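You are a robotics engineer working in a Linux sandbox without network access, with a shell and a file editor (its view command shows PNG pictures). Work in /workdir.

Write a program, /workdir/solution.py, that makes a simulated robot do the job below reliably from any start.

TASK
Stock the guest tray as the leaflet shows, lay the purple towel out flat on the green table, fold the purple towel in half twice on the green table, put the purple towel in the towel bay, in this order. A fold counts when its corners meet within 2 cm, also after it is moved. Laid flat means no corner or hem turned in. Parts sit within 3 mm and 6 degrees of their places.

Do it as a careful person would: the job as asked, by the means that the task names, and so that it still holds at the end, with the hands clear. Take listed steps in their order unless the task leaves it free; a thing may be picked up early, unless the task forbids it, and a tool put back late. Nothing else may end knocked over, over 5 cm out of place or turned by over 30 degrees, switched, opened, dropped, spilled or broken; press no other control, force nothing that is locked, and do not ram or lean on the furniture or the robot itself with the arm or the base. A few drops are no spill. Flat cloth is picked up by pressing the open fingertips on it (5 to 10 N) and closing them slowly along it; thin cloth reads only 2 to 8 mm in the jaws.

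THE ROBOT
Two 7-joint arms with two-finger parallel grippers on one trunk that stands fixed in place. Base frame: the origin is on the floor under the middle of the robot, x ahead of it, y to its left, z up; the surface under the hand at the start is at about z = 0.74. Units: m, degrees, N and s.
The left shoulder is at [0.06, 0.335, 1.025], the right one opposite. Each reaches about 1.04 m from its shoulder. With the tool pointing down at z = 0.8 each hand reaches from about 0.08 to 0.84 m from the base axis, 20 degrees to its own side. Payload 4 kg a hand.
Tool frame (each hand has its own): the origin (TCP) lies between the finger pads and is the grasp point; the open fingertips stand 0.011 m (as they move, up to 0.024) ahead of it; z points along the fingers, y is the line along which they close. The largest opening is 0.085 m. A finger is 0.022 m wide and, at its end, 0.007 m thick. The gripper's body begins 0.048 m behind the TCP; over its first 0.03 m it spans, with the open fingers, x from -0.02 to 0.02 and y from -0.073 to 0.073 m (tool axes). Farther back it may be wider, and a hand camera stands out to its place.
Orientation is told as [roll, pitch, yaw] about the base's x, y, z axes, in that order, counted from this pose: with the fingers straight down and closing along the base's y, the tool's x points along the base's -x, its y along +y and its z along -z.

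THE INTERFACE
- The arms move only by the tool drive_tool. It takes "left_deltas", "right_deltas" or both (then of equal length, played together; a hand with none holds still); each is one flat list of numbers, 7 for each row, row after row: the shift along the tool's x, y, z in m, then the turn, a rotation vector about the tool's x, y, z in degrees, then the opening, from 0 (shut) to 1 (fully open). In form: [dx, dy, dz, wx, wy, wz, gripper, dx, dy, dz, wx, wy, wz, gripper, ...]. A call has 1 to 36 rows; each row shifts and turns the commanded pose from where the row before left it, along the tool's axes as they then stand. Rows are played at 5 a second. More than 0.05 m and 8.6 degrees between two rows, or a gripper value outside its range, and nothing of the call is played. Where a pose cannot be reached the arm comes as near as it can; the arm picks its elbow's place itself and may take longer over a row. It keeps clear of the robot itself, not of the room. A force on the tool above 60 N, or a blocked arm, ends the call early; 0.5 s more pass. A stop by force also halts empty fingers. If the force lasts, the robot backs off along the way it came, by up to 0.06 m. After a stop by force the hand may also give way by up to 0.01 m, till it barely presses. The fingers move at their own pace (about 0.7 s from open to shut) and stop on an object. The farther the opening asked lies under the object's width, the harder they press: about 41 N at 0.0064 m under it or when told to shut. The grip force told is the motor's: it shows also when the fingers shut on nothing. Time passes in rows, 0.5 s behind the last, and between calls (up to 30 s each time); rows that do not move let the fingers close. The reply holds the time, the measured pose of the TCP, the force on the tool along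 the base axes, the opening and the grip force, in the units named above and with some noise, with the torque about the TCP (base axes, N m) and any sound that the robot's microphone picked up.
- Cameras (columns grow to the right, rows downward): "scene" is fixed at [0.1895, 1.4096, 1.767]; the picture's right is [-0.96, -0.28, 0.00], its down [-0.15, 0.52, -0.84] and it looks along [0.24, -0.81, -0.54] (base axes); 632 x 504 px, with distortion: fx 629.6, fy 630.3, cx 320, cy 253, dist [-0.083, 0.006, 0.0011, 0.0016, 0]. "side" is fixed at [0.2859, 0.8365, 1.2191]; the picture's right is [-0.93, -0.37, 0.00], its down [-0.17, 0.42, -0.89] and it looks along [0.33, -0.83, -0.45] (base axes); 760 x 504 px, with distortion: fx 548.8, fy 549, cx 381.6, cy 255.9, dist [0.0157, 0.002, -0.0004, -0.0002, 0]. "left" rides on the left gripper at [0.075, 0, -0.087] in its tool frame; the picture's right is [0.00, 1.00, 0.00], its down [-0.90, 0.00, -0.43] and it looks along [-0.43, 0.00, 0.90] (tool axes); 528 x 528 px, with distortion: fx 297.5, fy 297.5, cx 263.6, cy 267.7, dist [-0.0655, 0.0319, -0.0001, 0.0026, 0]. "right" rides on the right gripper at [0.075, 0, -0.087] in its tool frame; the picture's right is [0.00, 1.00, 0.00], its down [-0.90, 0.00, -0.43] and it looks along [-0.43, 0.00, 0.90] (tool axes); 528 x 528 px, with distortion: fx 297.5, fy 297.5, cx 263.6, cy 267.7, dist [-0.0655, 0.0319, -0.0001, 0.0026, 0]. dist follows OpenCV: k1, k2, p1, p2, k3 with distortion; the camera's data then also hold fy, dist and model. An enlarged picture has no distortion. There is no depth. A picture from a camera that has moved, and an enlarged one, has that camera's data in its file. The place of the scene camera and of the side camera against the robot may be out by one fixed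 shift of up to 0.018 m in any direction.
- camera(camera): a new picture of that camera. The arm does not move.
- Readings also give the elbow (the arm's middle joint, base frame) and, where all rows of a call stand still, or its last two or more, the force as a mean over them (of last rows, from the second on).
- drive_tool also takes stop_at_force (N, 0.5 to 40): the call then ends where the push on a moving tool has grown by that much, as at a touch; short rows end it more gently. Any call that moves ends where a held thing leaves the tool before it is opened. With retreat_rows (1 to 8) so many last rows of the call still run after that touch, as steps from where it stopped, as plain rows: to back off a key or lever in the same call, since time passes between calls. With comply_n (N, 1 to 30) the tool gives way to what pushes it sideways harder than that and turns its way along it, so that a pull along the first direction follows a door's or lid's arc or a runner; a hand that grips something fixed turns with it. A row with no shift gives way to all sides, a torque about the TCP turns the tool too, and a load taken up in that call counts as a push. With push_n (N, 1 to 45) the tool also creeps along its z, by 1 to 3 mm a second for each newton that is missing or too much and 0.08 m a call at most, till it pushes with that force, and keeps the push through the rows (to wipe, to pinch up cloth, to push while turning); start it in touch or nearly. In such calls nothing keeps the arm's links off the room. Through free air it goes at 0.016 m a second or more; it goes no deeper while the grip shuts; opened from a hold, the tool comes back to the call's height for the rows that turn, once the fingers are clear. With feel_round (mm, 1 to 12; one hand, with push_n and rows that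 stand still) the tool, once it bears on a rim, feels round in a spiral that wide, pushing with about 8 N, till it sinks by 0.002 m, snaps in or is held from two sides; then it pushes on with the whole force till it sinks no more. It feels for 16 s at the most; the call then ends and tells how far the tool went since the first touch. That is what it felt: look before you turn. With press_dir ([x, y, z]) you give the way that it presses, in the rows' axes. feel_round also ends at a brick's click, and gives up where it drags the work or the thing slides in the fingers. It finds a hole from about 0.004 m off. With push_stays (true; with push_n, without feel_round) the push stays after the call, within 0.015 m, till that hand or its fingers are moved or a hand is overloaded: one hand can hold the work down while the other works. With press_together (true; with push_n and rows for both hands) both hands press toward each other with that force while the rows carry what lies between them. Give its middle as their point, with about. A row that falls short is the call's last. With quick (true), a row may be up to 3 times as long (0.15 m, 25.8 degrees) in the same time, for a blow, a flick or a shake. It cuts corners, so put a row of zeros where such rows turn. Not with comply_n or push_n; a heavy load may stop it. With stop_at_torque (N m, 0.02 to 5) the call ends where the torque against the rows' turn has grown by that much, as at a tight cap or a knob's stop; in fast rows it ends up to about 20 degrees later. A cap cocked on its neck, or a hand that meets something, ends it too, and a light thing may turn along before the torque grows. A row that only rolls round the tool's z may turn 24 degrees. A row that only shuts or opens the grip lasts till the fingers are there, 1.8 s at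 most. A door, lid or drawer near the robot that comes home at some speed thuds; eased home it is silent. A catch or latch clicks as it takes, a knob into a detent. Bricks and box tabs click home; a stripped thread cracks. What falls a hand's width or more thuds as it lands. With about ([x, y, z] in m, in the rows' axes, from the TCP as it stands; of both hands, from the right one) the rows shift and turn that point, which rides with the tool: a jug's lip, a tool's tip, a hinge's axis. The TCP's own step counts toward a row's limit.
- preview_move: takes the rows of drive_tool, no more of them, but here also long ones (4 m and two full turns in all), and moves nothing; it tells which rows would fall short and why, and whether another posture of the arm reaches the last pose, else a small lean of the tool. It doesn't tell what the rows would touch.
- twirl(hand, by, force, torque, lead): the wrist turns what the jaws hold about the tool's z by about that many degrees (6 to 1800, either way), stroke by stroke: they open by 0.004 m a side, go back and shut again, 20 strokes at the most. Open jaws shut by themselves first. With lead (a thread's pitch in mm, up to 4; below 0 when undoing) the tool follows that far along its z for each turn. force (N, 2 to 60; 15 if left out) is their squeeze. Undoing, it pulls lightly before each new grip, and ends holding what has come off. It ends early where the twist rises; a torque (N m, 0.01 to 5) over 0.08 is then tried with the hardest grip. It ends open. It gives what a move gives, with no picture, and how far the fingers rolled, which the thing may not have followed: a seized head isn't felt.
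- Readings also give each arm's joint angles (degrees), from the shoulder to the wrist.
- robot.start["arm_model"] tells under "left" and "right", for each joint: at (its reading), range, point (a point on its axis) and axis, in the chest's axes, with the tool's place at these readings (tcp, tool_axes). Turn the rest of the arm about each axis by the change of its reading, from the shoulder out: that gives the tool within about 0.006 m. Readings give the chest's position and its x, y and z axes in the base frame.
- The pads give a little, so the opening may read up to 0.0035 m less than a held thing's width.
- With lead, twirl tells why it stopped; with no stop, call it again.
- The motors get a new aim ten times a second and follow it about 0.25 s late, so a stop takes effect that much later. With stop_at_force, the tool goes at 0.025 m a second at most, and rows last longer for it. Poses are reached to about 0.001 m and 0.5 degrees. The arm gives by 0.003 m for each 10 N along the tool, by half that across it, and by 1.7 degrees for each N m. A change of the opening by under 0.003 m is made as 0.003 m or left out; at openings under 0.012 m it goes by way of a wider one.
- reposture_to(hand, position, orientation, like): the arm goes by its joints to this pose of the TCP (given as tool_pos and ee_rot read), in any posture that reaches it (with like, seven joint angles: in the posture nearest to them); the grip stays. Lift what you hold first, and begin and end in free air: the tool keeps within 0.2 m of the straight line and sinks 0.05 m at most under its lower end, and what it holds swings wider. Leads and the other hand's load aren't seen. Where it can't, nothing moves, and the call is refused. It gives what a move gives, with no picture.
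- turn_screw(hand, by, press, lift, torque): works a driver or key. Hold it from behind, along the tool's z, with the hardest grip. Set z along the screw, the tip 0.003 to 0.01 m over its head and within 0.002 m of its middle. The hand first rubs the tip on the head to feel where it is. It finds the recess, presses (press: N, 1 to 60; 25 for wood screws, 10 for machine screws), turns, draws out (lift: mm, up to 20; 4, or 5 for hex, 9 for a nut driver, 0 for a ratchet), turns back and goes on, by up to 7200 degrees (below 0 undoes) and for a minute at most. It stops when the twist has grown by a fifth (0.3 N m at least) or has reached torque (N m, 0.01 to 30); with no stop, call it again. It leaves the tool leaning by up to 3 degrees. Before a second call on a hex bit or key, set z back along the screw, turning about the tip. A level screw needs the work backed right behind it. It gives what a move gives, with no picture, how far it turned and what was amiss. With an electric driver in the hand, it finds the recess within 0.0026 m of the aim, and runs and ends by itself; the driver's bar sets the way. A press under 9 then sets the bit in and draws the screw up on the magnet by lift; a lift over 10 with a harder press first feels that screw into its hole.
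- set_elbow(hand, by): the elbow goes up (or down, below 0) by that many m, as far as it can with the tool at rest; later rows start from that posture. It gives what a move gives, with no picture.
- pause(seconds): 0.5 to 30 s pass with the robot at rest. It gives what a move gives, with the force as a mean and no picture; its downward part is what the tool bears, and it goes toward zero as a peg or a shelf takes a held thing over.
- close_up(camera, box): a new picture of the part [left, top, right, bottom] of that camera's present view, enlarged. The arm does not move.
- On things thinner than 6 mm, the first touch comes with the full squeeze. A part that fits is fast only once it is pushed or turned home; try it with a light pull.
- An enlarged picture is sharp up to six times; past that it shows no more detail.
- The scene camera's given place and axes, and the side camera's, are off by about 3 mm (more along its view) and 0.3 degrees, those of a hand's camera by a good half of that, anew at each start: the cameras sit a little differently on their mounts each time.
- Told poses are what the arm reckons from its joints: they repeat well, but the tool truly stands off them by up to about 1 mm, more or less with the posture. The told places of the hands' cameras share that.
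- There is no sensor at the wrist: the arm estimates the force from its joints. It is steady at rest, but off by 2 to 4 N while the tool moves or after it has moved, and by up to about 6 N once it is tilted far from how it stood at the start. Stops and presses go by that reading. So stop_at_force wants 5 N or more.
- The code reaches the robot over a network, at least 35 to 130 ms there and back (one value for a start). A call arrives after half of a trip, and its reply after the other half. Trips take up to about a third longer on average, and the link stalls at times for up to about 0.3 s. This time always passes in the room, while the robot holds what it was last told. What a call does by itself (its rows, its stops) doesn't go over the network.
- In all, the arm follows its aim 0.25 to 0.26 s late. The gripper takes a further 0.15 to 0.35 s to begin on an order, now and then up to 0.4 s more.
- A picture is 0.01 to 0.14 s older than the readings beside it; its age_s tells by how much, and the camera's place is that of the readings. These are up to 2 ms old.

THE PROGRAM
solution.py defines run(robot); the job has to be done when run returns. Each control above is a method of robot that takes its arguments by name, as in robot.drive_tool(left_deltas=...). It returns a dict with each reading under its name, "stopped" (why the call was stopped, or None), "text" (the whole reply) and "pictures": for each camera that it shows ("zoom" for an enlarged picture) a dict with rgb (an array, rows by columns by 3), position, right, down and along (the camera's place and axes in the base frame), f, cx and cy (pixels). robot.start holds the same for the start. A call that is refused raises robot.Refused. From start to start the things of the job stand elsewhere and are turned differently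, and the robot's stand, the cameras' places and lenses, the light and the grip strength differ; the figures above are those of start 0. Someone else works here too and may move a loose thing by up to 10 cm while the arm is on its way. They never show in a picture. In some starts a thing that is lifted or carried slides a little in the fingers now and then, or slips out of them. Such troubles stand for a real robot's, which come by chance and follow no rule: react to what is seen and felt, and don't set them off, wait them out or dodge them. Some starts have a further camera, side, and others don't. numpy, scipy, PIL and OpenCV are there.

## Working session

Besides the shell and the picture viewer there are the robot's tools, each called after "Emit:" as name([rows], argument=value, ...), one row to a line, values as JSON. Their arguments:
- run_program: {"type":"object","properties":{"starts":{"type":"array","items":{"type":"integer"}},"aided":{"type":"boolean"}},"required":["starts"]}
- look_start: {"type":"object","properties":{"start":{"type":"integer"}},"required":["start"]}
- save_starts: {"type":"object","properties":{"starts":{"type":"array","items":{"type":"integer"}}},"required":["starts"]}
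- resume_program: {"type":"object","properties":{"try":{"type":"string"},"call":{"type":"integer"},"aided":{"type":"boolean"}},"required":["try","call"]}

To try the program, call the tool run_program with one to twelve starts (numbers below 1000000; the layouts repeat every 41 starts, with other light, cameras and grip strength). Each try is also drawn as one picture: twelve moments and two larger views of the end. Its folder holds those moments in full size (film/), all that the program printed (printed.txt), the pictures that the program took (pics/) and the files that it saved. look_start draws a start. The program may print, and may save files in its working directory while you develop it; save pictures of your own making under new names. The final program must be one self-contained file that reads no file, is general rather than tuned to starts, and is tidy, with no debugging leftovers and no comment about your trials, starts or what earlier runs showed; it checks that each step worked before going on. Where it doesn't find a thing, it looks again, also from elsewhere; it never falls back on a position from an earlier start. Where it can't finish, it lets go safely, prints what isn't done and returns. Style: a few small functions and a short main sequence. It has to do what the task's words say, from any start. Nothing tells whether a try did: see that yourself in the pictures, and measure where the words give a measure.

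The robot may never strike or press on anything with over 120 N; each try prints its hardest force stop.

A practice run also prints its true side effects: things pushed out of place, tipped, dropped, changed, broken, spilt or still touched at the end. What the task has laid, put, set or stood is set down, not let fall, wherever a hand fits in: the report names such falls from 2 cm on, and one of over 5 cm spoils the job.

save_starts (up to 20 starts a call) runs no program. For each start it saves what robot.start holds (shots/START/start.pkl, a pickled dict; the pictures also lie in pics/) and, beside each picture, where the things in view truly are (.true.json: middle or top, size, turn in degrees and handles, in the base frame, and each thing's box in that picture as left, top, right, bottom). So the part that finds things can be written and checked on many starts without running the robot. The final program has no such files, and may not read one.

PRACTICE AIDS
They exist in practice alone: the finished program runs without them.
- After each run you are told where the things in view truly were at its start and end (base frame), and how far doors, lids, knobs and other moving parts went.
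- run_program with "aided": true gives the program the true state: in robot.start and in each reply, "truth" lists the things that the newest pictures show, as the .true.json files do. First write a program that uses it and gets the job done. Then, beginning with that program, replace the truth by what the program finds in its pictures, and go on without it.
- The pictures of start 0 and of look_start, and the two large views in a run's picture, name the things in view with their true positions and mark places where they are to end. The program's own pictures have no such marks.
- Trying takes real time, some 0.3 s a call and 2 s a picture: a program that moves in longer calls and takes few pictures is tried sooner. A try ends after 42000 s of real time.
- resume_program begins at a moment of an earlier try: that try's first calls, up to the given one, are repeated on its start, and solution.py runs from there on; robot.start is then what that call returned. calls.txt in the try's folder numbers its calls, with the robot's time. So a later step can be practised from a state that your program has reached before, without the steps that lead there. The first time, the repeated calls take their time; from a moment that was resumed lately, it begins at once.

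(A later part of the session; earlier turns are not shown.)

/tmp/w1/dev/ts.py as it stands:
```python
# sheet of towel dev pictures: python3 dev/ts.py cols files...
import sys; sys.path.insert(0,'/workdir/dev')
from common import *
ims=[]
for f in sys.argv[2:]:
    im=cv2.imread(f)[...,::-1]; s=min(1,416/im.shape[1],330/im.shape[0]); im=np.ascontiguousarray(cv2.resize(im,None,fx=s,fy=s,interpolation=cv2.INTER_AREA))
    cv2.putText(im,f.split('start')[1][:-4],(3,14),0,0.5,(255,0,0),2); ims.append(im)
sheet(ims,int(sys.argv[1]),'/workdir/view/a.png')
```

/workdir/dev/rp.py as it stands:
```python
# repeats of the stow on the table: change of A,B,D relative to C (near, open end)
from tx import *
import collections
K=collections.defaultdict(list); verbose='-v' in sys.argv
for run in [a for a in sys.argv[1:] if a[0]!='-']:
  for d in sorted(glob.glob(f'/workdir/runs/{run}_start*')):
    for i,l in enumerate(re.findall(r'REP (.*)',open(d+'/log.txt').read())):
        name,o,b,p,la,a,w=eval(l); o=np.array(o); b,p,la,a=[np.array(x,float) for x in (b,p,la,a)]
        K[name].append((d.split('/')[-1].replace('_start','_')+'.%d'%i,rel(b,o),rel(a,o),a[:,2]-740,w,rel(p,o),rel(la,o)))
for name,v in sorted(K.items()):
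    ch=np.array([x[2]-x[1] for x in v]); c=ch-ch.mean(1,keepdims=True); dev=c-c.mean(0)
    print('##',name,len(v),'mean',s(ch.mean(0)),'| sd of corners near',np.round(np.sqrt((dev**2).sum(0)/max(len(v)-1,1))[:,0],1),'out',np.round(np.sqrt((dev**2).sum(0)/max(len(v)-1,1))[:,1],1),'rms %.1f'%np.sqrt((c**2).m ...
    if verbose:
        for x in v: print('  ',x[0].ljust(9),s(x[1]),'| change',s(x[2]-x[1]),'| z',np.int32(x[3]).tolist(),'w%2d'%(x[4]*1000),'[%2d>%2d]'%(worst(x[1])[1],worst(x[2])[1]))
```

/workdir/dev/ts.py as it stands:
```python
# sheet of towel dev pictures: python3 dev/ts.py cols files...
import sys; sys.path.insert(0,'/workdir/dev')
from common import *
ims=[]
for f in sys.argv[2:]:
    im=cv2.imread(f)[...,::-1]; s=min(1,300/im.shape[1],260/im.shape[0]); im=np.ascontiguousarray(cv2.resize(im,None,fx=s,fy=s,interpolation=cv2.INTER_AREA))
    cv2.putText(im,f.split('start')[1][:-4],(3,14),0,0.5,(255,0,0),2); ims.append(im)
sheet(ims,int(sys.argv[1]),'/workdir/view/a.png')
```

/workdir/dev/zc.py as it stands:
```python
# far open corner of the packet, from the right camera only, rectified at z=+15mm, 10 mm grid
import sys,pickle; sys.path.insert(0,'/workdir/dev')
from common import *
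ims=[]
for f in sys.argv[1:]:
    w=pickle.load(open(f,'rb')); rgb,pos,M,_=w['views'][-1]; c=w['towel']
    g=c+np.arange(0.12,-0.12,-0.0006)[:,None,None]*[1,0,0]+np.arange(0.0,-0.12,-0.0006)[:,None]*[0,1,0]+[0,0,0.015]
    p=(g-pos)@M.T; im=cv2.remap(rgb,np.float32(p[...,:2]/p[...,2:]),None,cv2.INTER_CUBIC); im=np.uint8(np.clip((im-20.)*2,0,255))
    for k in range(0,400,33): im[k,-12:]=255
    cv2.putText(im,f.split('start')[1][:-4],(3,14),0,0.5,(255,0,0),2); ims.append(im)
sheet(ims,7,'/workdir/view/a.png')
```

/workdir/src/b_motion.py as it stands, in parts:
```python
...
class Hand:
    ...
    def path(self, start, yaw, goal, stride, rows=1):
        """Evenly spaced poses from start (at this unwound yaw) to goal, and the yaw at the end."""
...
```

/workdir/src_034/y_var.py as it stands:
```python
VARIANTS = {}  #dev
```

Emit:
run_program(starts=[0,5,2,21,14,38,32], aided=true)

```text
start 0: the program ran to its end; ended at 161 s after 78 calls; force stops 0; side effects: none; picture: runs/054_start0/film.png
truly, at the start (base frame, m): guest tray middle [0.596, -0.404, 0.753], turned 20.0 degrees; green rinsing cup middle [0.565, 0.404, 0.784], turned -92.0 degrees; green cup lid middle [0.408, 0.394, 0.761], turned 3.0 degrees; shampoo bottle middle [0.641, 0.286, 0.79], turned -92.0 degrees; body wash bottle middle [0.571, 0.289, 0.79], turned -92.0 degrees; white soap dish middle [0.366, 0.254, 0.755], turned 50.0 degrees; yellow soap bar middle [0.492, 0.306, 0.759], turned -92.0 degrees; toothbrush box middle [0.651, 0.421, 0.827], turned -92.0 degrees; toothbrush box middle [0.649, 0.361, 0.827], turned -92.0 degrees; purple towel middle [0.604, 0.005, 0.754], its own corners [[0.731, 0.129, 0.743], [0.484, 0.175, 0.744], [0.489, -0.117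, 0.743], [0.687, -0.168, 0.758]], 62% lying open; green table top [0.72, 0.0, 0.74], turned -90.0 degrees; towel bay top [0.619, -0.47, 0.745], turned 20.0 degrees; grey parts board middle [0.529, 0.35, 0.753], turned -92.0 degrees; leaflet middle [0.874, 0.087, 0.873], turned -105.0 degrees
truly, at the end (base frame, m): guest tray middle [0.596, -0.404, 0.753], turned 19.0 degrees; green rinsing cup middle [0.565, 0.404, 0.784], turned -92.0 degrees; green cup lid middle [0.408, 0.394, 0.761], turned 3.0 degrees; shampoo bottle middle [0.641, 0.286, 0.79], turned -92.0 degrees; body wash bottle middle [0.571, 0.289, 0.79], turned -92.0 degrees; white soap dish middle [0.366, 0.254, 0.755], turned 50.0 degrees; yellow soap bar middle [0.492, 0.306, 0.759], turned -92.0 degrees; toothbrush box middle [0.651, 0.421, 0.827], turned -92.0 degrees; toothbrush box middle [0.649, 0.361, 0.827], turned -92.0 degrees; purple towel middle [0.618, -0.472, 0.76], its own corners [[0.563, -0.559, 0.758], [0.565, -0.551, 0.769], [0.568, -0.567, 0.748], [0.568, -0.566, 0.754]], 26% lying open; green table top [0.72, 0.0, 0.74], turned -90.0 degrees; towel bay top [0.619, -0.47, 0.745], turned 19.0 degrees; grey parts board middle [0.529, 0.35, 0.753], turned -92.0 degrees

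start 5: the program ran to its end; ended at 157 s after 78 calls; force stops 0; side effects: none; picture: runs/054_start5/film.png
truly, at the start (base frame, m): guest tray middle [0.642, -0.515, 0.753], turned 14.0 degrees; green rinsing cup middle [0.568, 0.348, 0.784], turned -94.0 degrees; green cup lid middle [0.478, 0.355, 0.761], turned -94.0 degrees; shampoo bottle middle [0.639, 0.227, 0.79], turned -94.0 degrees; body wash bottle middle [0.569, 0.233, 0.79], turned -94.0 degrees; white soap dish middle [0.376, 0.197, 0.755], turned 112.0 degrees; yellow soap bar middle [0.491, 0.253, 0.759], turned -94.0 degrees; toothbrush box middle [0.654, 0.362, 0.827], turned -94.0 degrees; toothbrush box middle [0.65, 0.302, 0.827], turned -94.0 degrees; purple towel middle [0.581, -0.08, 0.754], its own corners [[0.712, 0.039, 0.743], [0.466, 0.093, 0.744], [0.463, -0.199, 0.743], [0.659, -0.255, 0.758]], 63% lying open; green table top [0.72, -0.05, 0.74], turned -90.0 degrees; towel bay top [0.659, -0.583, 0.745], turned 14.0 degrees; grey parts board middle [0.529, 0.296, 0.753], turned -94.0 degrees
truly, at the end (base frame, m): guest tray middle [0.642, -0.515, 0.753], turned 14.0 degrees; green rinsing cup middle [0.568, 0.348, 0.784], turned -94.0 degrees; green cup lid middle [0.478, 0.355, 0.761], turned -94.0 degrees; shampoo bottle middle [0.639, 0.227, 0.79], turned -94.0 degrees; body wash bottle middle [0.569, 0.233, 0.79], turned -94.0 degrees; white soap dish middle [0.376, 0.197, 0.755], turned 112.0 degrees; yellow soap bar middle [0.491, 0.253, 0.759], turned -94.0 degrees; toothbrush box middle [0.654, 0.362, 0.827], turned -94.0 degrees; toothbrush box middle [0.65, 0.302, 0.827], turned -94.0 degrees; purple towel middle [0.662, -0.584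, 0.76], its own corners [[0.6, -0.673, 0.759], [0.605, -0.669, 0.765], [0.605, -0.67, 0.748], [0.604, -0.678, 0.753]], 26% lying open; green table top [0.72, -0.05, 0.74], turned -90.0 degrees; towel bay top [0.659, -0.583, 0.745], turned 14.0 degrees; grey parts board middle [0.529, 0.296, 0.753], turned -94.0 degrees
truly, parts that move: brown carton front bottom flap turns from 90 (shut) to 0 (open) degrees: 0 at the start, 0 to 0 on the way, 0 at the end

start 2: the program ran to its end; ended at 198 s after 87 calls; force stops 0; side effects: none; picture: runs/054_start2/film.png
truly, at the start (base frame, m): guest tray middle [0.523, -0.495, 0.753], turned -97.0 degrees; green rinsing cup middle [0.317, 0.295, 0.784], turned -155.0 degrees; green cup lid middle [0.405, 0.251, 0.761], turned -93.0 degrees; shampoo bottle middle [0.569, 0.128, 0.79], turned -93.0 degrees; body wash bottle middle [0.499, 0.132, 0.79], turned -93.0 degrees; white soap dish middle [0.34, 0.154, 0.756], turned -93.0 degrees; yellow soap bar middle [0.42, 0.15, 0.759], turned -93.0 degrees; toothbrush box middle [0.58, 0.263, 0.827], turned -93.0 degrees; toothbrush box middle [0.578, 0.203, 0.827], turned -93.0 degrees; purple towel middle [0.531, -0.154, 0.754], its own corners [[0.681, -0.061, 0.743], [0.449, 0.036, 0.744], [0.393, -0.25, 0.743], [0.577, -0.341, 0.758]], 63% lying open; green table top [0.67, -0.15, 0.74], turned -90.0 degrees; towel bay top [0.453, -0.487, 0.745], turned -97.0 degrees; grey parts board middle [0.457, 0.194, 0.753], turned -93.0 degrees
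truly, at the end (base frame, m): guest tray middle [0.523, -0.495, 0.753], turned -97.0 degrees; green rinsing cup middle [0.317, 0.295, 0.784], turned -155.0 degrees; green cup lid middle [0.405, 0.251, 0.761], turned -93.0 degrees; shampoo bottle middle [0.569, 0.128, 0.79], turned -93.0 degrees; body wash bottle middle [0.499, 0.132, 0.79], turned -93.0 degrees; white soap dish middle [0.34, 0.154, 0.756], turned -93.0 degrees; yellow soap bar middle [0.42, 0.15, 0.759], turned -93.0 degrees; toothbrush box middle [0.58, 0.263, 0.827], turned -93.0 degrees; toothbrush box middle [0.578, 0.203, 0.827], turned -93.0 degrees; purple towel middle [0.451, -0.49, 0.76], its own corners [[0.37, -0.557, 0.759], [0.37, -0.547, 0.765], [0.369, -0.561, 0.748], [0.367, -0.555, 0.753]], 26% lying open; green table top [0.67, -0.15, 0.74], turned -90.0 degrees; towel bay top [0.453, -0.487, 0.745], turned -97.0 degrees; grey parts board middle [0.457, 0.194, 0.753], turned -93.0 degrees

start 21: the program ran to its end; ended at 151 s after 75 calls; force stops 0; side effects: none; picture: runs/054_start21/film.png
truly, at the start (base frame, m): guest tray middle [0.656, -0.427, 0.753], turned -40.0 degrees; green rinsing cup middle [0.609, 0.399, 0.784], turned -94.0 degrees; green cup lid middle [0.519, 0.405, 0.761], turned -94.0 degrees; shampoo bottle middle [0.441, 0.27, 0.79], turned 14.0 degrees; body wash bottle middle [0.454, 0.411, 0.79], turned 168.0 degrees; white soap dish middle [0.404, 0.348, 0.754], turned 180.0 degrees; yellow soap bar middle [0.533, 0.304, 0.759], turned -94.0 degrees; toothbrush box middle [0.695, 0.414, 0.827], turned -94.0 degrees; toothbrush box middle [0.692, 0.354, 0.827], turned -94.0 degrees; purple towel middle [0.626, 0.025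, 0.754], its own corners [[0.754, 0.147, 0.743], [0.508, 0.196, 0.744], [0.51, -0.095, 0.743], [0.707, -0.148, 0.758]], 63% lying open; green table top [0.77, 0.0, 0.74], turned -90.0 degrees; towel bay top [0.611, -0.48, 0.745], turned -40.0 degrees; grey parts board middle [0.571, 0.346, 0.753], turned -94.0 degrees
truly, at the end (base frame, m): guest tray middle [0.656, -0.427, 0.753], turned -40.0 degrees; green rinsing cup middle [0.609, 0.399, 0.784], turned -94.0 degrees; green cup lid middle [0.519, 0.405, 0.761], turned -94.0 degrees; shampoo bottle middle [0.441, 0.27, 0.79], turned 14.0 degrees; body wash bottle middle [0.454, 0.411, 0.79], turned 168.0 degrees; white soap dish middle [0.404, 0.348, 0.754], turned 180.0 degrees; yellow soap bar middle [0.533, 0.304, 0.759], turned -94.0 degrees; toothbrush box middle [0.695, 0.414, 0.827], turned -94.0 degrees; toothbrush box middle [0.692, 0.354, 0.827], turned -94.0 degrees; purple towel middle [0.614, -0.481, 0.76], its own corners [[0.618, -0.588, 0.759], [0.621, -0.582, 0.765], [0.631, -0.586, 0.748], [0.635, -0.591, 0.754]], 27% lying open; green table top [0.77, 0.0, 0.74], turned -90.0 degrees; towel bay top [0.611, -0.48, 0.745], turned -40.0 degrees; grey parts board middle [0.571, 0.346, 0.753], turned -94.0 degrees
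truly, parts that move: brown carton front bottom flap turns from 90 (shut) to 0 (open) degrees: 0 at the start, 0 to 0 on the way, 0 at the end

start 14: the program ran to its end; ended at 193 s after 87 calls; force stops 0; side effects: none; picture: runs/054_start14/film.png
truly, at the start (base frame, m): guest tray middle [0.658, -0.42, 0.753], turned -7.0 degrees; green rinsing cup middle [0.596, 0.429, 0.784], turned -94.0 degrees; green cup lid middle [0.506, 0.435, 0.761], turned -94.0 degrees; shampoo bottle middle [0.423, 0.468, 0.79], turned -126.0 degrees; body wash bottle middle [0.597, 0.313, 0.79], turned -94.0 degrees; white soap dish middle [0.412, 0.344, 0.756], turned -172.0 degrees; yellow soap bar middle [0.518, 0.334, 0.759], turned -94.0 degrees; toothbrush box middle [0.682, 0.442, 0.827], turned -94.0 degrees; toothbrush box middle [0.677, 0.382, 0.827], turned -94.0 degrees; purple towel middle [0.626, 0.077, 0.754], its own corners [[0.759, 0.194, 0.743], [0.515, 0.253, 0.744], [0.505, -0.039, 0.743], [0.7, -0.099, 0.758]], 63% lying open; green table top [0.77, 0.05, 0.74], turned -90.0 degrees; towel bay top [0.649, -0.489, 0.745], turned -7.0 degrees; grey parts board middle [0.557, 0.376, 0.753], turned -94.0 degrees
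truly, at the end (base frame, m): guest tray middle [0.658, -0.42, 0.753], turned -7.0 degrees; green rinsing cup middle [0.596, 0.429, 0.784], turned -94.0 degrees; green cup lid middle [0.506, 0.435, 0.761], turned -94.0 degrees; shampoo bottle middle [0.423, 0.468, 0.79], turned -126.0 degrees; body wash bottle middle [0.597, 0.313, 0.79], turned -94.0 degrees; white soap dish middle [0.412, 0.344, 0.756], turned -172.0 degrees; yellow soap bar middle [0.518, 0.334, 0.759], turned -94.0 degrees; toothbrush box middle [0.682, 0.442, 0.827], turned -94.0 degrees; toothbrush box middle [0.677, 0.382, 0.827], turned -94.0 degrees; purple towel middle [0.645, -0.487, 0.76], its own corners [[0.72, -0.561, 0.759], [0.714, -0.563, 0.767], [0.714, -0.57, 0.748], [0.724, -0.56, 0.753]], 26% lying open; green table top [0.77, 0.05, 0.74], turned -90.0 degrees; towel bay top [0.649, -0.489, 0.745], turned -7.0 degrees; grey parts board middle [0.557, 0.376, 0.753], turned -94.0 degrees
truly, parts that move: brown carton back bottom flap turns from 90 (shut) to 0 (open) degrees: 0 at the start, 0 to 0 on the way, 0 at the end; brown carton front bottom flap turns from 90 (shut) to 0 (open) degrees: 0 at the start, 0 to 0 on the way, 0 at the end; brown carton left bottom flap turns from 90 (shut) to 0 (open) degrees: 0 at the start, 0 to 0 on the way, 0 at the end

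start 38: the program ran to its end; ended at 173 s after 84 calls; force stops 0; side effects: none; picture: runs/054_start38/film.png
truly, at the start (base frame, m): guest tray middle [0.478, -0.4, 0.753], turned -85.0 degrees; green rinsing cup middle [0.506, 0.326, 0.784], turned -90.0 degrees; green cup lid middle [0.416, 0.326, 0.761], turned -90.0 degrees; shampoo bottle middle [0.586, 0.211, 0.79], turned -90.0 degrees; body wash bottle middle [0.322, 0.388, 0.783], turned 103.0 degrees; white soap dish middle [0.327, 0.226, 0.756], turned 54.0 degrees; yellow soap bar middle [0.436, 0.226, 0.759], turned -90.0 degrees; toothbrush box middle [0.591, 0.346, 0.827], turned -90.0 degrees; toothbrush box middle [0.591, 0.286, 0.827], turned -90.0 degrees; purple towel middle [0.471, -0.061, 0.754], its own corners [[0.574, 0.082, 0.743], [0.323, 0.085, 0.744], [0.379, -0.202, 0.743], [0.583, -0.217, 0.758]], 62% lying open; green table top [0.67, -0.05, 0.74], turned -90.0 degrees; towel bay top [0.408, -0.406, 0.745], turned -85.0 degrees; grey parts board middle [0.471, 0.271, 0.753], turned -90.0 degrees; leaflet middle [0.808, -0.073, 0.873], turned -97.0 degrees
truly, at the end (base frame, m): guest tray middle [0.478, -0.4, 0.753], turned -85.0 degrees; green rinsing cup middle [0.506, 0.326, 0.784], turned -90.0 degrees; green cup lid middle [0.416, 0.326, 0.761], turned -90.0 degrees; shampoo bottle middle [0.586, 0.211, 0.79], turned -90.0 degrees; body wash bottle middle [0.322, 0.388, 0.783], turned 103.0 degrees; white soap dish middle [0.327, 0.226, 0.756], turned 54.0 degrees; yellow soap bar middle [0.436, 0.226, 0.759], turned -90.0 degrees; toothbrush box middle [0.591, 0.346, 0.827], turned -90.0 degrees; toothbrush box middle [0.591, 0.286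, 0.827], turned -90.0 degrees; purple towel middle [0.417, -0.41, 0.759], its own corners [[0.341, -0.484, 0.759], [0.346, -0.48, 0.765], [0.338, -0.482, 0.748], [0.341, -0.493, 0.752]], 27% lying open; green table top [0.67, -0.05, 0.74], turned -90.0 degrees; towel bay top [0.408, -0.406, 0.745], turned -85.0 degrees; grey parts board middle [0.471, 0.271, 0.753], turned -90.0 degrees

start 32: the program ran to its end; ended at 191 s after 84 calls; force stops 0; side effects: none; picture: runs/054_start32/film.png
truly, at the start (base frame, m): guest tray middle [0.493, -0.419, 0.753], turned 20.0 degrees; green rinsing cup middle [0.503, 0.411, 0.784], turned -99.0 degrees; green cup lid middle [0.337, 0.44, 0.761], turned 85.0 degrees; shampoo bottle middle [0.565, 0.286, 0.79], turned -99.0 degrees; body wash bottle middle [0.495, 0.296, 0.79], turned -99.0 degrees; white soap dish middle [0.306, 0.298, 0.756], turned -124.0 degrees; yellow soap bar middle [0.418, 0.323, 0.759], turned -99.0 degrees; toothbrush box middle [0.59, 0.419, 0.827], turned -99.0 degrees; toothbrush box middle [0.581, 0.359, 0.827], turned -99.0 degrees; purple towel middle [0.488, -0.018, 0.754], its own corners [[0.629, 0.089, 0.743], [0.389, 0.165, 0.744], [0.359, -0.125, 0.743], [0.55, -0.199, 0.758]], 62% lying open; green table top [0.67, 0.0, 0.74], turned -90.0 degrees; towel bay top [0.516, -0.485, 0.745], turned 20.0 degrees; grey parts board middle [0.46, 0.362, 0.753], turned -99.0 degrees; leaflet middle [0.825, -0.069, 0.873], turned -84.0 degrees
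truly, at the end (base frame, m): guest tray middle [0.493, -0.419, 0.753], turned 20.0 degrees; green rinsing cup middle [0.503, 0.411, 0.784], turned -99.0 degrees; green cup lid middle [0.337, 0.44, 0.761], turned 85.0 degrees; shampoo bottle middle [0.565, 0.286, 0.79], turned -99.0 degrees; body wash bottle middle [0.495, 0.296, 0.79], turned -99.0 degrees; white soap dish middle [0.306, 0.298, 0.756], turned -124.0 degrees; yellow soap bar middle [0.418, 0.323, 0.759], turned -99.0 degrees; toothbrush box middle [0.59, 0.419, 0.827], turned -99.0 degrees; toothbrush box middle [0.581, 0.359, 0.827], turned -99.0 degrees; purple towel middle [0.522, -0.479, 0.76], its own corners [[0.48, -0.577, 0.758], [0.478, -0.573, 0.766], [0.471, -0.57, 0.748], [0.483, -0.579, 0.752]], 27% lying open; green table top [0.67, 0.0, 0.74], turned -90.0 degrees; towel bay top [0.516, -0.485, 0.745], turned 20.0 degrees; grey parts board middle [0.46, 0.362, 0.753], turned -99.0 degrees
```

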